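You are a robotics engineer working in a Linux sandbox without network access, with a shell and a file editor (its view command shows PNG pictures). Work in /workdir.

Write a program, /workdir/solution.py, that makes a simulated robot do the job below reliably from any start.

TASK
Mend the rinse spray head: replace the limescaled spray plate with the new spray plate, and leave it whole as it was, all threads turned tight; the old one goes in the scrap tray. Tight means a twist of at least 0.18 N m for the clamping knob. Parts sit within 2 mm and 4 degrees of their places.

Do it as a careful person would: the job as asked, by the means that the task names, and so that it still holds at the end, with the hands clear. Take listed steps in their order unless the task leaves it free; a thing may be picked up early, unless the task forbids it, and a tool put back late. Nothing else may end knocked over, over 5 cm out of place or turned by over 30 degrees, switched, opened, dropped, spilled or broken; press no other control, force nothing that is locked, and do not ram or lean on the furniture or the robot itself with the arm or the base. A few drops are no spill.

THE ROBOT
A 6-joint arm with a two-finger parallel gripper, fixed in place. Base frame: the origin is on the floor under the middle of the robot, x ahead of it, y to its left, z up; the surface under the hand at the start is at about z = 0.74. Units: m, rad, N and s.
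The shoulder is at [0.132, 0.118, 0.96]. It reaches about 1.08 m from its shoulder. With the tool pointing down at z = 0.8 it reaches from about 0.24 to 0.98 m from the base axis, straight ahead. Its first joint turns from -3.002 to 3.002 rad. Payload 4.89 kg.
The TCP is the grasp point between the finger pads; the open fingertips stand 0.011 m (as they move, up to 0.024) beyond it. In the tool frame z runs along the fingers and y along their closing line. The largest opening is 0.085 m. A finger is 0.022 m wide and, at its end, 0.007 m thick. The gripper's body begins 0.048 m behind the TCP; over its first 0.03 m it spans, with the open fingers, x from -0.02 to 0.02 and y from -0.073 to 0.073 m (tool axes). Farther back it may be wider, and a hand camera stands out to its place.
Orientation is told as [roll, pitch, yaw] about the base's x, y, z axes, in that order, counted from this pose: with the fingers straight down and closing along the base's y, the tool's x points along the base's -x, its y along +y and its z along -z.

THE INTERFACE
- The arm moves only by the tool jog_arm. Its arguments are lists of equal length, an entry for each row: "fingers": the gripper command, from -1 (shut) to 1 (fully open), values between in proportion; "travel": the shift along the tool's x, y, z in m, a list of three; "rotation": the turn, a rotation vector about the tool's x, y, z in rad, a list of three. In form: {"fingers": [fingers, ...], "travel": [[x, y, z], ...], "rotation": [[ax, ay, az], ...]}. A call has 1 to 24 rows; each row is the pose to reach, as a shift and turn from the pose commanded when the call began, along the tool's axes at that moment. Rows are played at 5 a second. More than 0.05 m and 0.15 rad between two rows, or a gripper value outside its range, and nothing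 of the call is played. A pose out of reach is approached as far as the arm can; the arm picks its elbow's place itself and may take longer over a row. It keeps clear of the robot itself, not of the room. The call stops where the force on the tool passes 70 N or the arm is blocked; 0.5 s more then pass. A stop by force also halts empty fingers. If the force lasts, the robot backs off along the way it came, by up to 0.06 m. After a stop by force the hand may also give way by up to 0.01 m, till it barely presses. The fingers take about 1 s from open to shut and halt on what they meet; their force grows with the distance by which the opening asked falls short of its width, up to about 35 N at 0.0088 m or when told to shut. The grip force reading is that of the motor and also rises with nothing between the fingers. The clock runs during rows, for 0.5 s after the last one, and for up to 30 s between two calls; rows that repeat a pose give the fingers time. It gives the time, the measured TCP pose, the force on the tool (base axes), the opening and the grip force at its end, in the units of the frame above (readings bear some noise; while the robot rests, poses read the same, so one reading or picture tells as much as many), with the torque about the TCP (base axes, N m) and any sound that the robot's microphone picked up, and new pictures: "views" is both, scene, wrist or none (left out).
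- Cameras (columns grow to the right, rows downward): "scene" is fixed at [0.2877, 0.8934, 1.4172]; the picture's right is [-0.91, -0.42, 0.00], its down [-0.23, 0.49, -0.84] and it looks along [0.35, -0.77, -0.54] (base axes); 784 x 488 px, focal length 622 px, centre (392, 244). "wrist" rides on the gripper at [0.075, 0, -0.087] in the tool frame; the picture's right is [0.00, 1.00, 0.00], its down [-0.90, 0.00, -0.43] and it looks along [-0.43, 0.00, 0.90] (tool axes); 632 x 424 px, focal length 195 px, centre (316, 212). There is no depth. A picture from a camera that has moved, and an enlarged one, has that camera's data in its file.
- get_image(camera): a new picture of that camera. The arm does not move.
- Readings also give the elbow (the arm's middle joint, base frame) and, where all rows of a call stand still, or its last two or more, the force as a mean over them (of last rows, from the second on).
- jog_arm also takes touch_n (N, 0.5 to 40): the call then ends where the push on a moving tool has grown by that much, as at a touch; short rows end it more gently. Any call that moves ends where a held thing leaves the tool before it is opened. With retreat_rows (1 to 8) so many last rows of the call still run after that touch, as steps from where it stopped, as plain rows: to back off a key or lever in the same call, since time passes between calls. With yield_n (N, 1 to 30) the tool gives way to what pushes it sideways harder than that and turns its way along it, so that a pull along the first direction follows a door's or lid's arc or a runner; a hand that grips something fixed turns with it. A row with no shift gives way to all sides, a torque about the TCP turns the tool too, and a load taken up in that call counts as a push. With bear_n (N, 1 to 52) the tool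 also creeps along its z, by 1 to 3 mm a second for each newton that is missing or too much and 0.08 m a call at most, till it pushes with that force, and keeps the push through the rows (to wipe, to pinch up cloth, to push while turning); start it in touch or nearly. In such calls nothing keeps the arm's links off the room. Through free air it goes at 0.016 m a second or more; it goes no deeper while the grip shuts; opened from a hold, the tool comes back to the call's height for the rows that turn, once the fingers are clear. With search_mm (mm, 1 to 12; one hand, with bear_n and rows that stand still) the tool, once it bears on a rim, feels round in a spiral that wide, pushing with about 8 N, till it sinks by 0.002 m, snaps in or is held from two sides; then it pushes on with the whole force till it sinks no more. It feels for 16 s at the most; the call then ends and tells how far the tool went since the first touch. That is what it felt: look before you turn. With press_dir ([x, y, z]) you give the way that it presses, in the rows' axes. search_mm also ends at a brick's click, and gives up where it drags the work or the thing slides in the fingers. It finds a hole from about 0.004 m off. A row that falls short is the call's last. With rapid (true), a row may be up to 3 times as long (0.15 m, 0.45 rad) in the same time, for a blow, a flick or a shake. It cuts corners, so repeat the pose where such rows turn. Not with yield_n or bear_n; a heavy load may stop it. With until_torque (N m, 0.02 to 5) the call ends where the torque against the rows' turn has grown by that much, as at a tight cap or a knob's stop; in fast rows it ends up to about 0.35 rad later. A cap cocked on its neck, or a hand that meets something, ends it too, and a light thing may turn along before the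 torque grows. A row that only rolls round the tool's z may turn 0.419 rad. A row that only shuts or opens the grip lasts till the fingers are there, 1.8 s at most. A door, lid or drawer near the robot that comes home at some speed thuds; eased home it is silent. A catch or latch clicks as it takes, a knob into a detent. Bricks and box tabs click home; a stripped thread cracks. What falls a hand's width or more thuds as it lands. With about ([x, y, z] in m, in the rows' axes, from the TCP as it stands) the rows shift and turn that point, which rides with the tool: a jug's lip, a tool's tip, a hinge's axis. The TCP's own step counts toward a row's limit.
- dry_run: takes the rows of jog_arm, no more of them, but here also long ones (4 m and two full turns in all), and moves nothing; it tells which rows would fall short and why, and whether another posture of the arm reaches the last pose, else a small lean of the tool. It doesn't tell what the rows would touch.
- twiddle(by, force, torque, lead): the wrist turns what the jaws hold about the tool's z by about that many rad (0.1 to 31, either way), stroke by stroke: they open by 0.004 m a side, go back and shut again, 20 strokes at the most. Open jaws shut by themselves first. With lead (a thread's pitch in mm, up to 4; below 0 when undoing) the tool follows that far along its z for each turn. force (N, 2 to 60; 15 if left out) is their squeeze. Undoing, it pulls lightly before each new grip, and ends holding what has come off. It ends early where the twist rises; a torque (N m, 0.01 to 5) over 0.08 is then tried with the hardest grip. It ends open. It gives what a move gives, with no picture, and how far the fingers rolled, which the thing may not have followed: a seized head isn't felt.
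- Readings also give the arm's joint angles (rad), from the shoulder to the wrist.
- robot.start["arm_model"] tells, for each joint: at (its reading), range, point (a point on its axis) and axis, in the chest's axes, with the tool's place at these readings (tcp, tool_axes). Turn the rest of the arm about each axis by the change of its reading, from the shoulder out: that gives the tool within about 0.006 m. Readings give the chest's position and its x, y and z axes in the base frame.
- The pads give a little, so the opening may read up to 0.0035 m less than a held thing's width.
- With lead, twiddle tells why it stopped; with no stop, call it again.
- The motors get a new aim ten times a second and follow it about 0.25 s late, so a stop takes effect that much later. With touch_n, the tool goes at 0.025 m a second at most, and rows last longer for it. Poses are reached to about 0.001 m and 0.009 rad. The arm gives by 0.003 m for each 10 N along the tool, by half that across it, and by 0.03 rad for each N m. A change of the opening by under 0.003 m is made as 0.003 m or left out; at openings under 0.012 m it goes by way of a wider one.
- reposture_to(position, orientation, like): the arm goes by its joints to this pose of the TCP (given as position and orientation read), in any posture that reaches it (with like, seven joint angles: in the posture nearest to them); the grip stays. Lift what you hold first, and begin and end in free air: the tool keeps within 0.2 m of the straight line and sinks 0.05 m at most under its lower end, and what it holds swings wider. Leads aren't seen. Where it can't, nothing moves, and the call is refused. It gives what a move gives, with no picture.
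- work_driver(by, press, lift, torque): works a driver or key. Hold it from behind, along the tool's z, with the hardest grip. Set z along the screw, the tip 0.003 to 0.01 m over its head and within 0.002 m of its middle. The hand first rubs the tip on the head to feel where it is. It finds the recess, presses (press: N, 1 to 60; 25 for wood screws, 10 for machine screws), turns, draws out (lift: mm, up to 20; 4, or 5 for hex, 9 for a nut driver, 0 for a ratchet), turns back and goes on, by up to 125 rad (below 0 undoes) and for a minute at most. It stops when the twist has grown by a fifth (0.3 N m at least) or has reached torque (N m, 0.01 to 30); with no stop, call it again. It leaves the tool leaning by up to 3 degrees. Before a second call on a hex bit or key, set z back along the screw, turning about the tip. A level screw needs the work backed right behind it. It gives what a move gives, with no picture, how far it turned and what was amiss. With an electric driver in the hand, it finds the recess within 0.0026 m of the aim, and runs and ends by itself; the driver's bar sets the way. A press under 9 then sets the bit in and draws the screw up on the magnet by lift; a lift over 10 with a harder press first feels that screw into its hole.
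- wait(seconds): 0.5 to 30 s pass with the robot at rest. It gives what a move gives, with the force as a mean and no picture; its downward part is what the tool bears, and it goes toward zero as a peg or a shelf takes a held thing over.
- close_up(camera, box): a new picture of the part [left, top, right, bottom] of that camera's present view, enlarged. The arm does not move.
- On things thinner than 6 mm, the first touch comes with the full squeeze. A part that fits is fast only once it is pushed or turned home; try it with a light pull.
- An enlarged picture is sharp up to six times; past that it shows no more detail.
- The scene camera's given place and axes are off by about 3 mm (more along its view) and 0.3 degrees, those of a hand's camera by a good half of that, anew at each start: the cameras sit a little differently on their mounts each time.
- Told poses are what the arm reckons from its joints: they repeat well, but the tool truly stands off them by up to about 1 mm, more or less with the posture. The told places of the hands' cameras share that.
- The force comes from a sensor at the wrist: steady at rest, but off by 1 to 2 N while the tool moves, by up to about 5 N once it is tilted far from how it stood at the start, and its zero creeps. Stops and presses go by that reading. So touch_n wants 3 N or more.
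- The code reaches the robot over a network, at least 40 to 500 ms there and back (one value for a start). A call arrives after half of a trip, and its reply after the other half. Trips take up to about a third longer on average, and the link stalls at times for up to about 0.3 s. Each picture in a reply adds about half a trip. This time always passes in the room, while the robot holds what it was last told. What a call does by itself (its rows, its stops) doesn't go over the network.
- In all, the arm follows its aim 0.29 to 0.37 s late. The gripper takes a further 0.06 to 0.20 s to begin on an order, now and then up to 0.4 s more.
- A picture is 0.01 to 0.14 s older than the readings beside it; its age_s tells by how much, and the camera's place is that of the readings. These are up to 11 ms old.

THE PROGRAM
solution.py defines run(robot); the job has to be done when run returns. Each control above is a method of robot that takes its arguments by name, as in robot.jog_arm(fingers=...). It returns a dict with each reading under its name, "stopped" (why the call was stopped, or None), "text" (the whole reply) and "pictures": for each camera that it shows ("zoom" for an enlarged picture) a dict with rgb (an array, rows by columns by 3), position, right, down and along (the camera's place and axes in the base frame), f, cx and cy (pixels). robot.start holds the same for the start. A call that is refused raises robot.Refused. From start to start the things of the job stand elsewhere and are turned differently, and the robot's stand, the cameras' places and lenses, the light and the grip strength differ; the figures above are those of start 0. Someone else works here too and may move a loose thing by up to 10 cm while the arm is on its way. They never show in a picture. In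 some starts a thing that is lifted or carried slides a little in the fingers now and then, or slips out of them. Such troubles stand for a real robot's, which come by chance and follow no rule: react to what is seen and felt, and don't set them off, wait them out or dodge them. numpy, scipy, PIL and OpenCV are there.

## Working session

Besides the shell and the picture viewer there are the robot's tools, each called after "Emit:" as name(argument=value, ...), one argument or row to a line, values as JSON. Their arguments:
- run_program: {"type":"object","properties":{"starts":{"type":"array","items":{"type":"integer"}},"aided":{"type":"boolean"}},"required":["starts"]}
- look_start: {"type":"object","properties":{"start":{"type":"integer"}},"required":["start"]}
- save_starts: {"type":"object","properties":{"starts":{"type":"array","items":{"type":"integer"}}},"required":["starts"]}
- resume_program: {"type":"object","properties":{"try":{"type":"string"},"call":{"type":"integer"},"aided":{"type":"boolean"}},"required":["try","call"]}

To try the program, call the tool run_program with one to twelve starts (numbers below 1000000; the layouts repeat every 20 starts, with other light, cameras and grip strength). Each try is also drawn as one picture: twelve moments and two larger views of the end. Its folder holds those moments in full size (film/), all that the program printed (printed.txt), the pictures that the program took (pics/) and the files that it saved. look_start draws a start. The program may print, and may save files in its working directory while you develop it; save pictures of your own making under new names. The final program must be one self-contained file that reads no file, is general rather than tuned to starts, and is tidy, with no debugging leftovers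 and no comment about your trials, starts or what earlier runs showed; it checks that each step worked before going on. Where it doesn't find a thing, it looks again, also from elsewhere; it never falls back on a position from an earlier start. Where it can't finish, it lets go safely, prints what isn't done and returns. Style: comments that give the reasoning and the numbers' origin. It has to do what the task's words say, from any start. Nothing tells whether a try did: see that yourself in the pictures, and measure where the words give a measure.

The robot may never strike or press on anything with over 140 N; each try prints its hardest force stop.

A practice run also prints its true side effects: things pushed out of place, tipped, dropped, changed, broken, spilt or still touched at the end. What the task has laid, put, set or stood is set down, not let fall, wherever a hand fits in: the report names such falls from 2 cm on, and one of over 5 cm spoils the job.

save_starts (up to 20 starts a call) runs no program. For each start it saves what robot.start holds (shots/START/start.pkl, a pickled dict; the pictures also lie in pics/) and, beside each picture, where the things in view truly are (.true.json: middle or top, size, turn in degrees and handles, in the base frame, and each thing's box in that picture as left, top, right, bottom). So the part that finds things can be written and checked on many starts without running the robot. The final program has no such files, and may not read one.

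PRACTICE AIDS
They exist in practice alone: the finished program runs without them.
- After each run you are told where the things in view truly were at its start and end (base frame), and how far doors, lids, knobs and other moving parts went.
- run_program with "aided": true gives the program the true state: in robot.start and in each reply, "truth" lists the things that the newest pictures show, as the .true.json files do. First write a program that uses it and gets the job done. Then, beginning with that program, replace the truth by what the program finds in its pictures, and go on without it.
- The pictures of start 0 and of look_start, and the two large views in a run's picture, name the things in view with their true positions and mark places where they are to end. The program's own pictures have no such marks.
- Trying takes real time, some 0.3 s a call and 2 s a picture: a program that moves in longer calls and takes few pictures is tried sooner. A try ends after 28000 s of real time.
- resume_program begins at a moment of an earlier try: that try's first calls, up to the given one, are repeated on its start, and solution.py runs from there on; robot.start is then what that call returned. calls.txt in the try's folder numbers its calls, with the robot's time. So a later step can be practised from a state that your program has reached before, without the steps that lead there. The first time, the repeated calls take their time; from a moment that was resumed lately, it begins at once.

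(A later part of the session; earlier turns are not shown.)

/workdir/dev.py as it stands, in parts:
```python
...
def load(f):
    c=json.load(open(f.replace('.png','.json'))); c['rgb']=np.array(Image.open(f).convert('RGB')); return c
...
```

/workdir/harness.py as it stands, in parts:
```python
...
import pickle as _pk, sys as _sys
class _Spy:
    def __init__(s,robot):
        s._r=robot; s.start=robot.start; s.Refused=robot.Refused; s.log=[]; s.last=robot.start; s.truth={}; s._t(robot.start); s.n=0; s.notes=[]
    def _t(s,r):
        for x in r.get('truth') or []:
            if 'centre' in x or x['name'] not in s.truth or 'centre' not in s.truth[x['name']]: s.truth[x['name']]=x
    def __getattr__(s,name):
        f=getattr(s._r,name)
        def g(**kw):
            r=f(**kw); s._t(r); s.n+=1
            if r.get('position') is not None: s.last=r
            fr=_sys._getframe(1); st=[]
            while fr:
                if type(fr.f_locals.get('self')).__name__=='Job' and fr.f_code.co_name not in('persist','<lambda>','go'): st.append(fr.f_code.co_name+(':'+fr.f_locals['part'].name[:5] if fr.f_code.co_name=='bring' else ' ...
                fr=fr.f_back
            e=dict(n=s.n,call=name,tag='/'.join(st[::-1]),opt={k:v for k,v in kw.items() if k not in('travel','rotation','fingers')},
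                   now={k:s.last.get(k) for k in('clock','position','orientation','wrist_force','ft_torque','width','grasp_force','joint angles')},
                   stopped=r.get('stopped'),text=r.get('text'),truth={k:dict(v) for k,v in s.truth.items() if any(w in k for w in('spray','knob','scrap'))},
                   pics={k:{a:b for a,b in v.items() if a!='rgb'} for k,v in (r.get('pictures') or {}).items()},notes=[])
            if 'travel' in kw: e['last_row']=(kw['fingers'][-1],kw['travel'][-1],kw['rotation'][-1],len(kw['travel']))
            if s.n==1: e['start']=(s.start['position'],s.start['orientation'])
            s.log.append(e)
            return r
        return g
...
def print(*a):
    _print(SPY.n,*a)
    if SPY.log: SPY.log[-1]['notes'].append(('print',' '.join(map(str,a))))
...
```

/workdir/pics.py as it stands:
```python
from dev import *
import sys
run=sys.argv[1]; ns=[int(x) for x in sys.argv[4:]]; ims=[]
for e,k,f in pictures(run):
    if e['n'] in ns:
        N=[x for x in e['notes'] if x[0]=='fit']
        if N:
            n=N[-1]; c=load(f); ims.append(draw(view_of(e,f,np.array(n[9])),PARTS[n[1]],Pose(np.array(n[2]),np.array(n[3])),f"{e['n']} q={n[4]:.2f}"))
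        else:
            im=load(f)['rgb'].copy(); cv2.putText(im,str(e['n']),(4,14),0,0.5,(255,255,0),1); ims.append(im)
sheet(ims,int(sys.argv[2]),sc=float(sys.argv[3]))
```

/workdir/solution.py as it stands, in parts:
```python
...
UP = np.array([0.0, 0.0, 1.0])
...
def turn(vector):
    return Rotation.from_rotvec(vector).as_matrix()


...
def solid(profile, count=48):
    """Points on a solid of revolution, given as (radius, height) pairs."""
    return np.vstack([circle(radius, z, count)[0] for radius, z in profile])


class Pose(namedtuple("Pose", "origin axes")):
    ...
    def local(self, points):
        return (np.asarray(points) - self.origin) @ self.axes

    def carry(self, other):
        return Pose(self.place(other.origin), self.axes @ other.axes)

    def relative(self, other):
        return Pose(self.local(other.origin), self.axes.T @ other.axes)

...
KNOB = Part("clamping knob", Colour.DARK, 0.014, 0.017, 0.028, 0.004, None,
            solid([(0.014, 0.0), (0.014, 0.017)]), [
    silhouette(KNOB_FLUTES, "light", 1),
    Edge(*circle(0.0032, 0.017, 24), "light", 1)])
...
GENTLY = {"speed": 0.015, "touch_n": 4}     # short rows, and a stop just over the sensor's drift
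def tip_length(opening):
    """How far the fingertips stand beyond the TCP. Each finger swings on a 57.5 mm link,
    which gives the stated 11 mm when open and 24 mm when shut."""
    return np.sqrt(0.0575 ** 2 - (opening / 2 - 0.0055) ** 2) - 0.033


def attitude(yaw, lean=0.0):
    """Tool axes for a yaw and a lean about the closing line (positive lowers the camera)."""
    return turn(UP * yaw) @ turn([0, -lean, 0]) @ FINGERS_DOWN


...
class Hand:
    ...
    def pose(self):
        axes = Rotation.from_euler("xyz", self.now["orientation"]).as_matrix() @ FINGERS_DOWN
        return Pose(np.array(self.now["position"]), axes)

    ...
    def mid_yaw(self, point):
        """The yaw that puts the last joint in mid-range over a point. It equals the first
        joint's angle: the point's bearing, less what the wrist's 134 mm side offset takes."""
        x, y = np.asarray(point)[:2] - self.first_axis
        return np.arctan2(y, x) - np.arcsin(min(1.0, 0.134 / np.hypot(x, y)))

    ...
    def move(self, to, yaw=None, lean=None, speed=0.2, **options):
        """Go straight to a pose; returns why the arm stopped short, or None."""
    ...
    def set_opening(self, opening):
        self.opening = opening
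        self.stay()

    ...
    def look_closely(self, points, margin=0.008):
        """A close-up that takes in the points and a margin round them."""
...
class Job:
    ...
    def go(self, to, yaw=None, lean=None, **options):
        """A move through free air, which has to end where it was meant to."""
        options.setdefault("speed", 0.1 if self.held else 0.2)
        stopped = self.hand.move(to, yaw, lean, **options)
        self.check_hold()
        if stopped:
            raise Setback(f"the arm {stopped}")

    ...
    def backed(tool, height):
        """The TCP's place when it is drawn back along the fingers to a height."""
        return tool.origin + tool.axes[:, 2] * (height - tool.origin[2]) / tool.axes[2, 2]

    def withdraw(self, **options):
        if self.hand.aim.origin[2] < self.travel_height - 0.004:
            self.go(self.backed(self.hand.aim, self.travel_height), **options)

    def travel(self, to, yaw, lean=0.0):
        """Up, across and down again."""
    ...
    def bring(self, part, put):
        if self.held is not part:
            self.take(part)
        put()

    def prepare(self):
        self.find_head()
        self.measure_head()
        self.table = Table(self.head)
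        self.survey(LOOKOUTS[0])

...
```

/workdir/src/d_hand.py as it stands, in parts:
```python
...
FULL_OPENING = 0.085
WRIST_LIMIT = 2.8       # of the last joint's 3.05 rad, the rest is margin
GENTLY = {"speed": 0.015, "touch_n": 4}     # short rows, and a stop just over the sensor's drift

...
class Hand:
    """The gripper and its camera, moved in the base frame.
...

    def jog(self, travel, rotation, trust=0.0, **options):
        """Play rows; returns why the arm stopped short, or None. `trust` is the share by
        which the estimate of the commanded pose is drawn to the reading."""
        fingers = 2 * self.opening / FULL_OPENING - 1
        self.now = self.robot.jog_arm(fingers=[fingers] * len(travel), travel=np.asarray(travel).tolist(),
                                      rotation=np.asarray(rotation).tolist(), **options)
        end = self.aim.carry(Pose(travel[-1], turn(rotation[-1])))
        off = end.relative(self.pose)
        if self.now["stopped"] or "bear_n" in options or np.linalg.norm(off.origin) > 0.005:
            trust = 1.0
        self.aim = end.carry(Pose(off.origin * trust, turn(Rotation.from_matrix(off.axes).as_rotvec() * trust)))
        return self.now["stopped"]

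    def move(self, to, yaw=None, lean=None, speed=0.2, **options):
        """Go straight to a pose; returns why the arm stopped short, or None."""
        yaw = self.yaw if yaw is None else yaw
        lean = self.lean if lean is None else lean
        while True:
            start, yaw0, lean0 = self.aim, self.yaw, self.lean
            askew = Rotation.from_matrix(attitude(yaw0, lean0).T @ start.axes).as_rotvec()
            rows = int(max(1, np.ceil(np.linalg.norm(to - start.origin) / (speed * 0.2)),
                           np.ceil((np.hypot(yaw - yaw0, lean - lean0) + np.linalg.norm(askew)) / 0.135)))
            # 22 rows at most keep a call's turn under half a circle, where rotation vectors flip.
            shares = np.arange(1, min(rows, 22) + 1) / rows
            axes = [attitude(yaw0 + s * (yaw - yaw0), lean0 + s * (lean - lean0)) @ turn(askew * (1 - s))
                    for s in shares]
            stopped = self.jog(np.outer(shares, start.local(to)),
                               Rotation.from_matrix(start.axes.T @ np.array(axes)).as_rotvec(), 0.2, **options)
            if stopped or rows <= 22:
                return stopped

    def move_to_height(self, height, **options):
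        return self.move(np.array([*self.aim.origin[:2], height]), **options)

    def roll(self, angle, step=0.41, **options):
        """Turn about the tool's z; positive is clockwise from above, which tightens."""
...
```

```bash
cd /workdir && python rep.py f 011_start116 | tail -22 | cut -c1-170; python rep.py c 011_start102 174 184 | cut -c1-200; python pics.py 011_start116 2 1.0 104 105 106 107 108 109 110
```

```text
18 prepare/measure_head spray gu q=0.97 err [-0.   0.1  0.5] tilt 0.0/0 spin 0 inhand [-0.4 -1.5 72.5]
18 prepare/measure_head spray gu q=0.95 err [ 0.  -0.1  0.3] tilt 0.1/0 spin 0 inhand [-0.3 -1.8 72.3]
18 prepare/measure_head spray gu q=0.97 err [-0.1  0.   0.2] tilt 0.0/0 spin 0 inhand [-0.4 -1.7 72.2]
18 prepare/measure_head spray gu q=0.98 err [0.2 0.  0.3] tilt 0.1/0 spin -0 inhand [-0.2 -1.7 72.3]
18 prepare/measure_head spray gu q=0.97 err [-0.   0.2  0.4] tilt 0.1/0 spin 0 inhand [-0.4 -1.5 72.4]
18 prepare/measure_head spray gu q=0.95 err [ 0.  -0.1  0.3] tilt 0.1/0 spin 0 inhand [-0.3 -1.8 72.3]
18 prepare/measure_head spray gu q=0.97 err [-0.1  0.   0.2] tilt 0.0/0 spin 0 inhand [-0.5 -1.7 72.2]
72 park/set_down/measure_grip clamping q=0.82 err [-0.4  0.1  0.2] tilt 0.6/0 spin 0 inhand [ 0.2  0.1 27.8]
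76 park/set_down/measure_grip clamping q=0.81 err [ 0.3 -0.   0.3] tilt 0.2/0 spin 0 inhand [-0.2  0.1 27.3]
82 park/set_down/measure clamping q=0.83 err [ 0.4 -0.2 -0.2] tilt 0.0/0 spin 0 inhand [  0.4  -0.7 190.1]
85 find/inspect/measure spray gu q=0.91 err [-0.2 -0.   0.1] tilt 0.0/0 spin -0 inhand [-0.5 -0.1 77.2]
88 take/pick/measure spray gu q=0.92 err [-0.2 -0.1 -0.2] tilt 0.2/0 spin -0 inhand [ 0.6 -0.4 66. ]
93 park/set_down/measure_grip spray gu q=0.89 err [-0.2  0.1  0.3] tilt 0.1/0 spin -1 inhand [-0.   0.  26.6]
   >> 95 Trying again: the spray guard has slipped out of the fingers.
106 find/inspect/measure spray gu q=0.40 err [ 0.  -0.6 -0.8] tilt 0.1/180 spin -47 inhand [ -8.1   4.7 189.5]
109 find/inspect/measure spray gu q=0.14 err [ -66.8   76.6 -112.3] tilt 0.1/180 spin -14 inhand [ 9.2  4.7 77.5]
118 find/inspect/measure spray gu q=0.39 err [ 0.3 -0.3 -0.7] tilt 0.1/180 spin 49 inhand [ -7.8   6.2 189.3]
127 find/inspect/measure spray gu q=0.36 err [ 0.1 -0.1 -0.8] tilt 0.1/180 spin 42 inhand [-10.    4.8 188.7]
130 find/inspect/measure spray gu q=0.13 err [39.   0.1  0.3] tilt 0.0/180 spin -17 inhand [ 12.1 -12.5 189.9]
139 find/inspect/measure spray gu q=0.40 err [ 0.1 -0.2 -0.7] tilt 0.1/180 spin -48 inhand [ -3.7   1.8 188.9]
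148 find/inspect/measure spray gu q=0.34 err [-0.7 -0.4 -0.5] tilt 0.0/180 spin -47 inhand [ -9.6   2.1 189.9]
   >> 148 Stopped: the spray guard was not found. Not done: take off the spray guard; lay the limescaled plate in the scrap tray; fit the new spray plate; put the spray g
174 get_i inspect/look_around 290.8 [0.594, 0.1858, 0.93] [-1.0, 0.8, -1.0] 0.01 0.0499 j7 -0.002   
175 close inspect/measure 290.8 [0.594, 0.1858, 0.93] [-1.0, 0.8, -1.0] 0.01 0.0499 j7 -0.002   
176 jog_a pick/travel 292.7 [0.5951, 0.1864, 0.9296] [-1.0, 0.9, -0.1] 0.01 0.0499 j7 0.0   
177 jog_a take/pick 294.2 [0.5947, 0.1869, 0.8074] [-0.9, 0.4, 0.1] 0.02 0.0499 j7 0.0   
178 close pick/measure 294.2 [0.5947, 0.1869, 0.8074] [-0.9, 0.4, 0.1] 0.02 0.0499 j7 0.0   
179 jog_a take/pick 295.6 [0.5929, 0.1774, 0.7974] [-0.7, 1.1, 0.0] 0.04 0.0499 j7 -0.017   
180 jog_a take/pick 298.3 [0.5927, 0.1776, 0.7676] [-1.0, 0.8, 0.3] 0.03 0.0499 j7 -0.017 {'touch_n': 4}  
181 jog_a take/pick 300.2 [0.5927, 0.1776, 0.7677] [-0.9, 0.6, 0.1] 0.04 0.0 j7 -0.017   
182 jog_a recover 301.9 [0.5927, 0.1776, 0.7677] [-0.8, 0.8, 0.3] 0.03 0.0329 j7 -0.017   
183 jog_a recover 304.4 [0.5919, 0.1775, 0.9299] [-1.1, 0.7, -0.9] 0.0 0.0329 j7 -0.014   
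184 jog_a inspect/travel 306.1 [0.5944, 0.1866, 0.93] [-1.1, -0.1, -0.6] 0.01 0.0499 j7 0.002   
```

```bash
cd /workdir && python rep.py c 011_start101 158 172 | cut -c1-330; python rep.py f 011_start101 | grep -E "^1(6|7)" | cut -c1-170; python pics.py 011_start116 2 1.0 93 105 106 118
```

```text
158 jog_a take/pick 273.2 [0.275, -0.5437, 0.8068] [0.1, 0.2, 0.2] 0.01 0.0811 j7 -0.597   
159 close pick/measure 273.2 [0.275, -0.5437, 0.8068] [0.1, 0.2, 0.2] 0.01 0.0811 j7 -0.597   
160 jog_a take/pick 275.1 [0.2744, -0.5451, 0.7965] [0.1, 0.1, 0.2] 0.04 0.0811 j7 -0.599   
161 jog_a take/pick 278.0 [0.275, -0.5451, 0.7659] [0.0, 0.3, 0.0] 0.03 0.0811 j7 -0.597 {'touch_n': 4}  
162 jog_a take/pick 279.9 [0.275, -0.5452, 0.7662] [0.3, 0.1, 0.2] 0.03 0.0588 j7 -0.597   
163 jog_a hold/withdraw 283.4 [0.2748, -0.5449, 0.9321] [-0.1, 0.4, -0.8] 0.0 0.0588 j7 -0.6   
164 close thread_on/measure_grip 283.4 [0.2748, -0.5449, 0.9321] [-0.1, 0.4, -0.8] 0.0 0.0588 j7 -0.6   
165 jog_a carry_to/travel 286.5 [0.3951, -0.5957, 0.9315] [-0.3, 0.2, -0.5] -0.01 0.0588 j7 -0.394   
166 close thread_on/measure_grip 286.5 [0.3951, -0.5957, 0.9315] [-0.3, 0.2, -0.5] -0.01 0.0588 j7 -0.394   
167 jog_a mount/thread_on 288.4 [0.3948, -0.5956, 0.925] [0.0, 0.2, 0.2] 0.02 0.0583 j7 -0.394   
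168 jog_a mount/thread_on 292.7 [0.3953, -0.5959, 0.879] [-0.3, 0.0, 0.3] 0.01 0.0583 j7 -0.394 {'touch_n': 4} stopped in row 17: the force on the tool changed by as much as was asked; the commanded pose now lie 
169 jog_a mount/release 294.4 [0.3953, -0.5959, 0.8791] [-0.1, -0.1, 0.0] 0.01 0.0792 j7 -0.394   
170 jog_a release/withdraw 295.7 [0.3951, -0.5955, 0.9299] [-0.1, 0.3, -0.9] 0.0 0.0792 j7 -0.391   
171 close check_seat/measure 295.7 [0.3951, -0.5955, 0.9299] [-0.1, 0.3, -0.9] 0.0 0.0792 j7 -0.391   
172 jog_a inspect/travel 299.2 [0.4456, -0.715, 0.9299] [0.6, 0.6, 0.7] 0.0 0.0504 j7 0.6   
164 mount/thread_on/measure_grip spray gu q=0.90 err [-0.5 -0.8  0. ] tilt 0.8/1 spin -0 inhand [-0.1  0.  26.1]
166 mount/thread_on/measure_grip spray gu q=0.91 err [-0.6 -0.4 -0.3] tilt 0.7/0 spin -0 inhand [-0.1  0.1 26.2]
171 mount/check_seat/measure spray gu q=0.94 err [-0.1  0.3  0.3] tilt 0.1/0 spin -0 inhand [-0.9  0.  77.2]
174 find/inspect/measure clamping q=0.86 err [-0.5  0.5 -0.6] tilt 0.2/0 spin 0 inhand [ -0.8   1.1 189.8]
177 take/pick/measure clamping q=0.84 err [-0.2  0.1 -1.3] tilt 1.1/0 spin 0 inhand [ 0.3  0.7 67.1]
```

View /workdir/my/m.png

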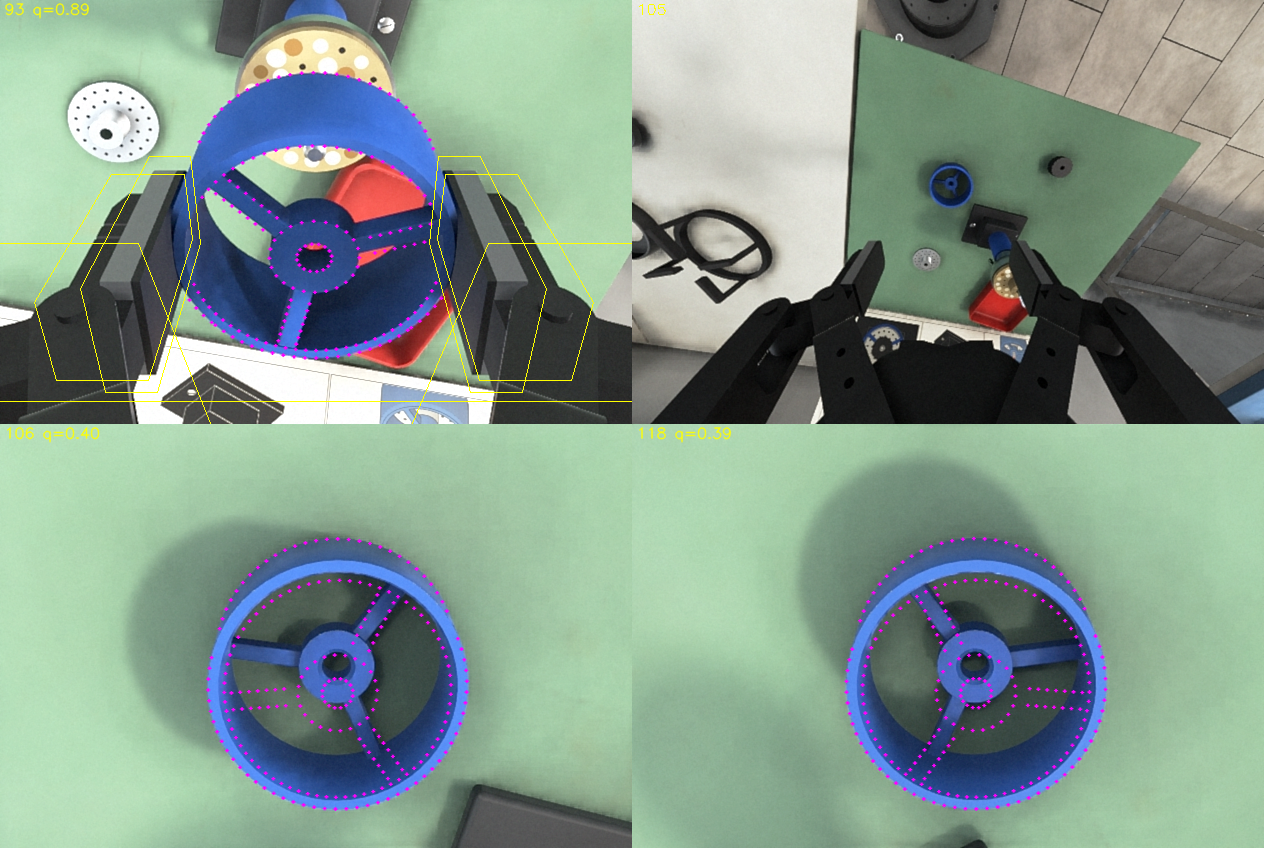

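```bash
cd /workdir && python pics.py 010_start3 2 1.0 131 132 && cp my/m.png my/a.png && python pics.py 011_start116 2 1.0 72 82 && python - <<'E'
from PIL import Image
import numpy as np
a=np.array(Image.open('/workdir/my/a.png'));b=np.array(Image.open('/workdir/my/m.png'))
Image.fromarray(np.vstack([a,b])).save('/workdir/my/m.png')
E
```

```text
(no output)
```

View /workdir/my/m.png

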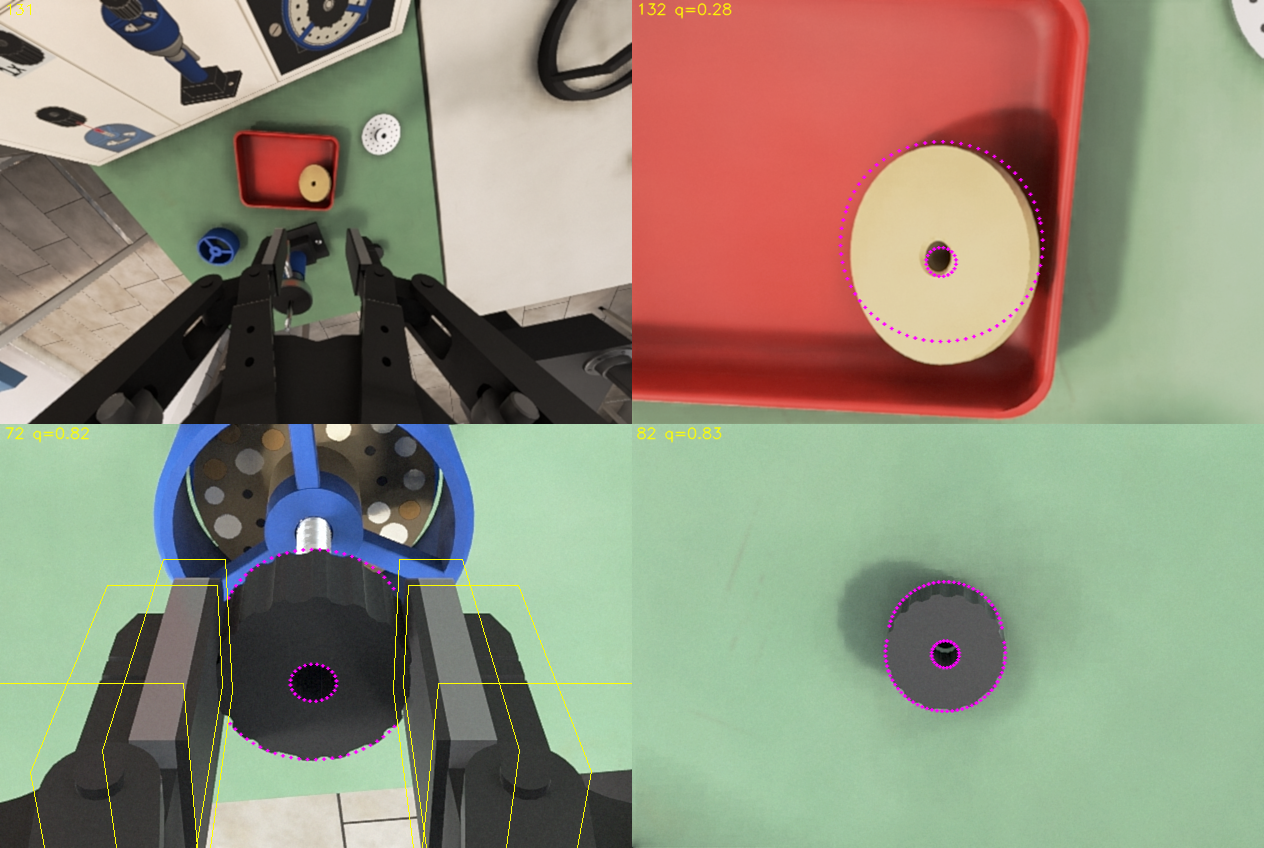

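```bash
cd /workdir && cat > exp1.py <<'E'

def _tip(job, spy, part, centre, yaw, lean, yaw2, lean2, width):
    h=job.hand; axes=attitude(yaw,lean)
    tips=centre+axes[:,2]*0.011
    tips[2]=max(tips[2],job.head[2]+0.002+0.011*abs(np.sin(lean)))
    tool=Pose(tips-axes[:,2]*tip_length(width),axes)
    h.opening=min(0.085,width+0.022)
    job.travel(job.backed(tool,job.travel_height),yaw,lean)
    job.go(job.backed(tool,tool.origin[2]+0.04)); h.look_closely(centre+solid([(0.025,-0.01),(0.025,0.01)]))
    print('down',h.move(tool.origin,**GENTLY),h.now['joint angles'],h.now['elbow']); spy.get_image(camera='scene')
    h.set_opening(0); print('width',h.width)
    off=h.pose.local(centre)
    job.withdraw()
    at=centre-attitude(yaw2,lean2)@off
    job.travel(np.array([*at[:2],job.travel_height]),yaw2,lean2)
    T=h.aim
    r=spy.dry_run(fingers=[-1,-1],travel=[T.local(at).tolist(),T.local(at*[0.4,0.4,1]).tolist()],rotation=[[0,0,0]]*2); print({k:v for k,v in r.items() if k!='pictures'})
    job.go(at+UP*0.04)
    print('put',h.move(at-UP*0.01,**GENTLY),h.now['joint angles'],h.now['position']); spy.get_image(camera='scene')
    h.set_opening(min(0.085,width+0.02)); job.withdraw()
    for sw in (0,1.57,-1.0):
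        job.travel(np.array([*centre[:2],job.travel_height]),h.mid_yaw(centre)+sw); h.look_closely(centre+solid([(0.025,-0.01),(0.025,0.01)]))
    print(spy.truth[part.name])
    return np.array(spy.truth[part.name]['centre'])

def _run(spy):
    job=Job(spy); job.prepare(); job.bring(KNOB,job.park)
    c=job.places[KNOB.name].origin+UP*0.0105; mid=job.hand.mid_yaw(c)
    c=_tip(job,spy,KNOB,c,mid,0.7,mid+2.4,-0.8,0.028)
    c=_tip(job,spy,KNOB,c,mid+2.4,0.2,mid-2.3,-0.8,0.028)
    for sw in (0,1.57):
        for z,lean in ((0.07,0),(0.09,0.5)):
            ax=attitude(mid+sw,lean)
            job.travel(c+UP*0.0-ax[:,2]*z,mid+sw,lean); job.hand.look_closely(c+solid([(0.025,-0.01),(0.025,0.01)]))
E
cat src/*.py harness.py exp1.py > solution.py
```

```text
(no output)
```

Emit:
run_program(
  starts=[116],
  aided=true,
)

```text
start 116: the program did not end by itself; ended at 39305 s after 37290 calls; force stops 0; side effects: none; picture: runs/012_start116/film.png
truly, at the start (base frame, m): new spray plate middle [0.635, 0.163, 0.748], turned -66.0 degrees; spray guard middle [0.545, 0.255, 0.866], turned -90.0 degrees; clamping knob middle [0.545, 0.255, 0.887], turned -90.0 degrees; limescaled spray plate middle [0.545, 0.255, 0.863], turned -90.0 degrees; scrap tray top [0.686, 0.331, 0.744], turned -101.0 degrees; spray head leaflet middle [0.881, 0.257, 0.873], turned -90.0 degrees; scrap tray middle [0.686, 0.331, 0.752], turned -101.0 degrees; pan support middle [0.695, -0.17, 0.771], turned -110.0 degrees
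truly, at the end (base frame, m): new spray plate middle [0.635, 0.163, 0.748], turned -66.0 degrees; spray guard middle [0.545, 0.255, 0.866], turned -90.0 degrees; clamping knob middle [0.425, 0.305, 0.748], turned -171.0 degrees; limescaled spray plate middle [0.545, 0.255, 0.863], turned -90.0 degrees; scrap tray top [0.686, 0.331, 0.744], turned -101.0 degrees; scrap tray middle [0.686, 0.331, 0.752], turned -101.0 degrees
```

```bash
cd /workdir; ls -la runs/012_start116; cat runs/012_start116/printed.txt | head -20 | cut -c1-400; sed -n 80,112p runs/012_start116/calls.txt | cut -c1-250; tail -3 runs/012_start116/calls.txt | cut -c1-300
```

```text
total 2052
drwxr-xr-x  4 agent agent    4096 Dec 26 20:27 .
drwxr-xr-x 41 agent agent    4096 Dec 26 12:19 ..
-rw-r--r--  1 agent agent  873543 Jan  1  1970 calls.txt
drwxr-xr-x  2 agent agent    4096 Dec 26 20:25 film
-rw-r--r--  1 agent agent 1143654 Jan  1  1970 film.png
drwxr-xr-x  2 agent agent    4096 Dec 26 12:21 pics
-rw-r--r--  1 agent agent       0 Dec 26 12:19 printed.txt
-rw-r--r--  1 agent agent   58037 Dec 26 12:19 solution.py
80 170.2 s jog_arm
81 170.4 s get_image
82 170.9 s close_up
83 173.3 s jog_arm
84 174.3 s jog_arm
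85 174.5 s close_up
86 175.6 s jog_arm
87 176.7 s jog_arm
88 177.7 s jog_arm
89 178.8 s jog_arm
90 179.8 s jog_arm
91 180.8 s jog_arm
92 181.9 s jog_arm
93 182.9 s jog_arm
94 184.0 s jog_arm
95 185.0 s jog_arm
96 186.1 s jog_arm
97 187.1 s jog_arm
98 188.1 s jog_arm
99 189.2 s jog_arm
100 190.2 s jog_arm
101 191.3 s jog_arm
102 192.4 s jog_arm
103 193.4 s jog_arm
104 194.5 s jog_arm
105 195.5 s jog_arm
106 196.6 s jog_arm
107 197.6 s jog_arm
108 198.7 s jog_arm
109 199.7 s jog_arm
110 200.8 s jog_arm
111 201.8 s jog_arm
112 202.8 s jog_arm
37288 39302.7 s jog_arm
37289 39303.7 s jog_arm
37290 39304.8 s jog_arm
```

```bash
cd /workdir && python - <<'E'
p='src/d_hand.py'; s=open(p).read()
old=s[s.index("    def jog(self"):s.index("    def move_to_height")]
new='''    def jog(self, travel, rotation, trust=0.0, **options):
        """Play rows; returns why the arm stopped short, or None. `trust` is the share by
        which the estimate of the commanded pose is drawn to the reading."""
        fingers = 2 * self.opening / FULL_OPENING - 1
        self.now = self.robot.jog_arm(fingers=[fingers] * len(travel), travel=np.asarray(travel).tolist(),
                                      rotation=np.asarray(rotation).tolist(), **options)
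        end = self.aim.carry(Pose(travel[-1], turn(rotation[-1])))
        off = end.relative(self.pose)
        askew = Rotation.from_matrix(off.axes).as_rotvec()
        stopped = self.now["stopped"]
        if "bear_n" not in options and (np.linalg.norm(off.origin) > 0.005 or np.linalg.norm(askew) > 0.08):
            stopped = stopped or OUT_OF_REACH
        if stopped or "bear_n" in options:
            trust = 1.0
        self.aim = end.carry(Pose(off.origin * trust, turn(askew * trust)))
        return stopped

    def move(self, to, yaw=None, lean=None, speed=0.2, **options):
        """Go straight to a pose; returns why the arm stopped short, or None."""
        yaw0, lean0, start = self.yaw, self.lean, self.aim
        swing = 0.0 if yaw is None else yaw - yaw0
        dip = 0.0 if lean is None else lean - lean0
        askew = Rotation.from_matrix(attitude(yaw0, lean0).T @ start.axes).as_rotvec()
        rows = int(max(1, np.ceil(np.linalg.norm(to - start.origin) / (speed * 0.2)),
                       np.ceil((np.hypot(swing, dip) + np.linalg.norm(askew)) / 0.135)))
        # 22 rows at most keep a call's turn under half a circle, where rotation vectors flip.
        for shares in np.array_split(np.arange(1, rows + 1) / rows, np.ceil(rows / 22)):
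            axes = [attitude(yaw0 + s * swing, lean0 + s * dip) @ turn(askew * (1 - s)) for s in shares]
            stopped = self.jog(self.aim.local(start.origin + np.outer(shares, to - start.origin)),
                               Rotation.from_matrix(self.aim.axes.T @ np.array(axes)).as_rotvec(), 0.2, **options)
            if stopped:
                return stopped
        return None

'''
s=s.replace(old,new)
s=s.replace('''GENTLY = {''','''OUT_OF_REACH = "fell short of its aim"      # the robot does not count that as a stop
GENTLY = {''')
open(p,'w').write(s)
p='harness.py'; s=open(p).read()
s=s.replace("            r=f(**kw); s._t(r); s.n+=1\n","            if s.n>=LIMIT: raise SystemExit('call limit')\n            r=f(**kw); s._t(r); s.n+=1\n").replace("class _Spy:","LIMIT=650\nclass _Spy:")
s=s.replace("            s.log.append(e)\n","            if s.n==1: e['arm_model']=s.start.get('arm_model')\n            s.log.append(e)\n")
open(p,'w').write(s)
E
grep -n "while" src/*.py
cat > exp2.py <<'E'

LIMIT=400
def _run(spy):
    print(list(spy.start.keys()))
    if 'wrist' not in spy.start['pictures'] or 'arm_model' not in spy.start:
        r=spy.get_image(camera='wrist'); st=dict(spy.start); st['pictures']=r['pictures']
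        st.setdefault('arm_model',{'point':[[0.132,0.118,0]]}); spy.start=st
    h=Hand(spy); T=h.aim; print(h.first_axis,T.origin)
    first=True
    for dist in (0.45,0.52,0.6,0.7):
      for bear in (0.62,-0.9):
        c=np.array([dist*np.cos(bear),dist*np.sin(bear),0.765]); out=[]
        for lean,sw in ((0.7,0),(0.7,0.8),(0.7,-0.8),(0.7,1.57),(0.7,-1.57),(0.7,2.5),(-0.8,2.6),(-0.8,-2.6),(-0.8,1.57),(-0.8,-1.57),(-0.8,0),(0.4,0)):
            ax=attitude(h.mid_yaw(c)+sw,lean); mid=attitude(h.mid_yaw(c)+sw/2,0)
            r=spy.dry_run(fingers=[1,1],travel=[T.local(c+UP*0.2).tolist(),T.local(c).tolist()],rotation=[Rotation.from_matrix(T.axes.T@a).as_rotvec().tolist() for a in (mid,ax)])
            if first: print({k:v for k,v in r.items() if k not in('pictures','truth')}); first=False
            out.append(f"({lean},{sw}) "+r['text'][:60].replace('\n',' '))
        print(dist,bear,' | '.join(out))
    c=np.array([0.425,0.305,0.93]); print(h.move(c+[-0.12,-0.06,0],h.mid_yaw(c),0.7)); print(h.now['text'])
E
cat src/*.py harness.py exp2.py > solution.py
```

```text
src/c_find.py:24:    while len(found) < count and score.max() > floor:
src/d_hand.py:56:    each move. So moves start from `aim`, a running estimate of the commanded pose, while
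src/e_job.py:204:        an error of the camera turns with the hand while the head stays, so the two come apart."""
src/e_job.py:253:        # A last look with the fingertips still over anything that may have been moved meanwhile.
src/e_job.py:445:        while best < AIMED_TWIST and len(readings) < 30:
src/e_job.py:516:        while steps:
```

Emit:
resume_program(
  try="011_start116",
  call=82,
  aided=true,
)

```text
start 116: the program ran to its end; ended at 193 s after 98 calls; force stops 0; side effects: none; picture: runs/013_start116/film.png
truly, at the start (base frame, m): new spray plate middle [0.635, 0.163, 0.748], turned -66.0 degrees; spray guard middle [0.545, 0.255, 0.866], turned -90.0 degrees; clamping knob middle [0.545, 0.255, 0.887], turned -90.0 degrees; limescaled spray plate middle [0.545, 0.255, 0.863], turned -90.0 degrees; scrap tray top [0.686, 0.331, 0.744], turned -101.0 degrees; spray head leaflet middle [0.881, 0.257, 0.873], turned -90.0 degrees; scrap tray middle [0.686, 0.331, 0.752], turned -101.0 degrees; pan support middle [0.695, -0.17, 0.771], turned -110.0 degrees
truly, at the end (base frame, m): new spray plate middle [0.635, 0.163, 0.748], turned -66.0 degrees; spray guard middle [0.545, 0.255, 0.866], turned -90.0 degrees; clamping knob middle [0.425, 0.305, 0.748], turned -144.0 degrees; limescaled spray plate middle [0.545, 0.255, 0.863], turned -90.0 degrees; scrap tray top [0.686, 0.331, 0.744], turned -101.0 degrees; scrap tray middle [0.686, 0.331, 0.752], turned -101.0 degrees
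 row is in reach | (0.7,0.8) every row is in reach | (0.7,-0.8) every row is in reach | (0.7,1.57) every row is in reach | (0.7,-1.57) every row is in reach | (0.7,2.5) every row is in reach | (-0.8,2.6) every row is in reach | (-0.8,-2.6) every row is in reach | (-0.8,1.57) every row is in reach | (-0.8,-1.57) every row is in reach | (-0.8,0) every row is in reach | (0.4,0) every row is in reach
73 0.6 -0.9 (0.7,0) every row is in reach | (0.7,0.8) every row is in reach | (0.7,-0.8) every row is in reach | (0.7,1.57) every row is in reach | (0.7,-1.57) would fall short: row 2 (row 2: joint 6 at its end (1 is at  | (0.7,2.5) every row is in reach | (-0.8,2.6) every row is in reach | (-0.8,-2.6) would fall short: row 2 (row 2: joint 6 at its end (1 is at  | (-0.8,1.57) every row is in reach | (-0.8,-1.57) would fall short: row 2 (row 2: joint 6 at its end (1 is at  | (-0.8,0) every row is in reach | (0.4,0) every row is in reach
85 0.7 0.62 (0.7,0) every row is in reach | (0.7,0.8) every row is in reach | (0.7,-0.8) every row is in reach | (0.7,1.57) every row is in reach | (0.7,-1.57) every row is in reach | (0.7,2.5) every row is in reach | (-0.8,2.6) every row is in reach | (-0.8,-2.6) every row is in reach | (-0.8,1.57) every row is in reach | (-0.8,-1.57) every row is in reach | (-0.8,0) every row is in reach | (0.4,0) every row is in reach
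97 0.7 -0.9 (0.7,0) every row is in reach | (0.7,0.8) every row is in reach | (0.7,-0.8) every row is in reach | (0.7,1.57) every row is in reach | (0.7,-1.57) would fall short: row 2 (row 2: joint 6 at its end (1 is at  | (0.7,2.5) every row is in reach | (-0.8,2.6) every row is in reach | (-0.8,-2.6) would fall short: row 2 (row 2: joint 6 at its end (1 is at  | (-0.8,1.57) every row is in reach | (-0.8,-1.57) would fall short: row 2 (row 2: joint 6 at its end (1 is at  | (-0.8,0) every row is in reach | (0.4,0) every row is in reach
98 fell short of its aim
98 clock: 192.5
position: [0.3178, 0.2512, 0.9307]
orientation: [-0.006, -0.628, 0.412]
wrist_force: [0.2, 0.2, -0.9]
ft_torque: [-0.04, -0.02, 0.01]
width: 0.0853
grasp_force: 0.0
joint angles: [0.382, -0.379, 0.0, 2.772, 3.021, 1.559, -0.024]
elbow: [-0.0881, -0.052, 1.355]
out of reach, approached as far as the arm can: row 6 (row 6: the arm would meet the robot's body; short by 0.014 m and 0.07 rad)
joints allow a turn about the tool's z of: [2.967, -2.967]
chest position: [0.0, -0.0, 0.9599]
chest axes: [[1.0, 0.0, 0.0], [0.0, 1.0, 0.0], [0.0, 0.0, 1.0]]
```

```bash
cd /workdir && head -3 runs/013_start116/printed.txt | cut -c1-900; sed -n 4,7p runs/013_start116/printed.txt | sed 's/every row is in reach/ok/g; s/would fall short: //g' | cut -c1-700; python - <<'E'
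import pickle,numpy as np
for s in (0,3,7,16):
    d=pickle.load(open(f'/workdir/shots/{s}/start.pkl','rb')); m=d['arm_model']
    print(s,np.round(m['point'][0],3),np.round(m['point'][1],3))
print(m)
E
```

```text
0 ['stopped', 'text', 'clock', 'position', 'orientation', 'wrist_force', 'ft_torque', 'width', 'grasp_force', 'joint angles', 'elbow', 'chest position', 'chest axes', '5.97 times; it has an f, cx and cy of its own', 'truth', 'pictures', 'arm_model']
1 [0.06 0.  ] [0.4246 0.3049 0.9295]
2 {'stopped': None, 'text': 'every row is in reach', 'every row is in reach': ''}
13 0.45 0.62 (0.7,0) ok | (0.7,0.8) row 2 (row 2: the arm would meet the robot | (0.7,-0.8) ok | (0.7,1.57) ok | (0.7,-1.57) ok | (0.7,2.5) ok | (-0.8,2.6) ok | (-0.8,-2.6) row 2 (row 2: the arm would meet the robot | (-0.8,1.57) ok | (-0.8,-1.57) ok | (-0.8,0) ok | (0.4,0) ok
25 0.45 -0.9 (0.7,0) ok | (0.7,0.8) ok | (0.7,-0.8) ok | (0.7,1.57) ok | (0.7,-1.57) row 2 (row 2: joint 6 at its end (1 is at  | (0.7,2.5) ok | (-0.8,2.6) ok | (-0.8,-2.6) row 2 (row 2: the arm would meet the robot | (-0.8,1.57) ok | (-0.8,-1.57) row 2 (row 2: the arm would meet the robot | (-0.8,0) ok | (0.4,0) ok
37 0.52 0.62 (0.7,0) ok | (0.7,0.8) ok | (0.7,-0.8) ok | (0.7,1.57) ok | (0.7,-1.57) ok | (0.7,2.5) ok | (-0.8,2.6) ok | (-0.8,-2.6) ok | (-0.8,1.57) ok | (-0.8,-1.57) ok | (-0.8,0) ok | (0.4,0) ok
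49 0.52 -0.9 (0.7,0) ok | (0.7,0.8) ok | (0.7,-0.8) ok | (0.7,1.57) ok | (0.7,-1.57) row 2 (row 2: joint 6 at its end (1 is at  | (0.7,2.5) ok | (-0.8,2.6) ok | (-0.8,-2.6) row 2 (row 2: joint 6 at its end (1 is at  | (-0.8,1.57) ok | (-0.8,-1.57) row 2 (row 2: joint 6 at its end (1 is at  | (-0.8,0) ok | (0.4,0) ok
0 [0.06 0.   0.  ] [0.132 0.118 0.   ]
3 [0.06 0.   0.  ] [0.171 0.082 0.   ]
7 [0.06 0.   0.  ] [0.161 0.094 0.   ]
16 [0.06 0.   0.  ] [0.025 0.134 0.   ]
{'at': [0.25377, 0.13579, 0.0, 1.5783, 1.71444, 1.5708, 0.25342], 'range': [[-2.96706, 2.96706], [-1.65806, 1.95477], [0.0, 0.0], [0.03491, 2.86234], [-1.15192, 4.76475], [-2.96706, 2.96706], [-3.05433, 3.05433]], 'point': [[0.06, 0.0, 0.0], [0.0254, 0.1336, 0.0], [0.0254, 0.1336, 0.0], [0.114, 0.0212, 0.4211], [0.4895, 0.1186, 0.3651], [0.4576, 0.2416, 0.3651], [0.5544, 0.2667, 0.2651]], 'axis': [[0.0, 0.0, 1.0], [-0.251, 0.968, 0.0], [0.0, 0.0, 0.0], [-0.251, 0.968, 0.0], [0.251, -0.968, 0.0], [-0.968, -0.251, -0.0002], [0.0002, 0.0, -1.0]], 'slides': [False, False, False, False, False, False, False], 'tcp': [0.5545, 0.2667, 0.123], 'tool_axes': [[-1.0, -0.0004, -0.0002], [-0.0004, 1.0, 0.0], [0.0002, 0.0, -1.0]]}
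```

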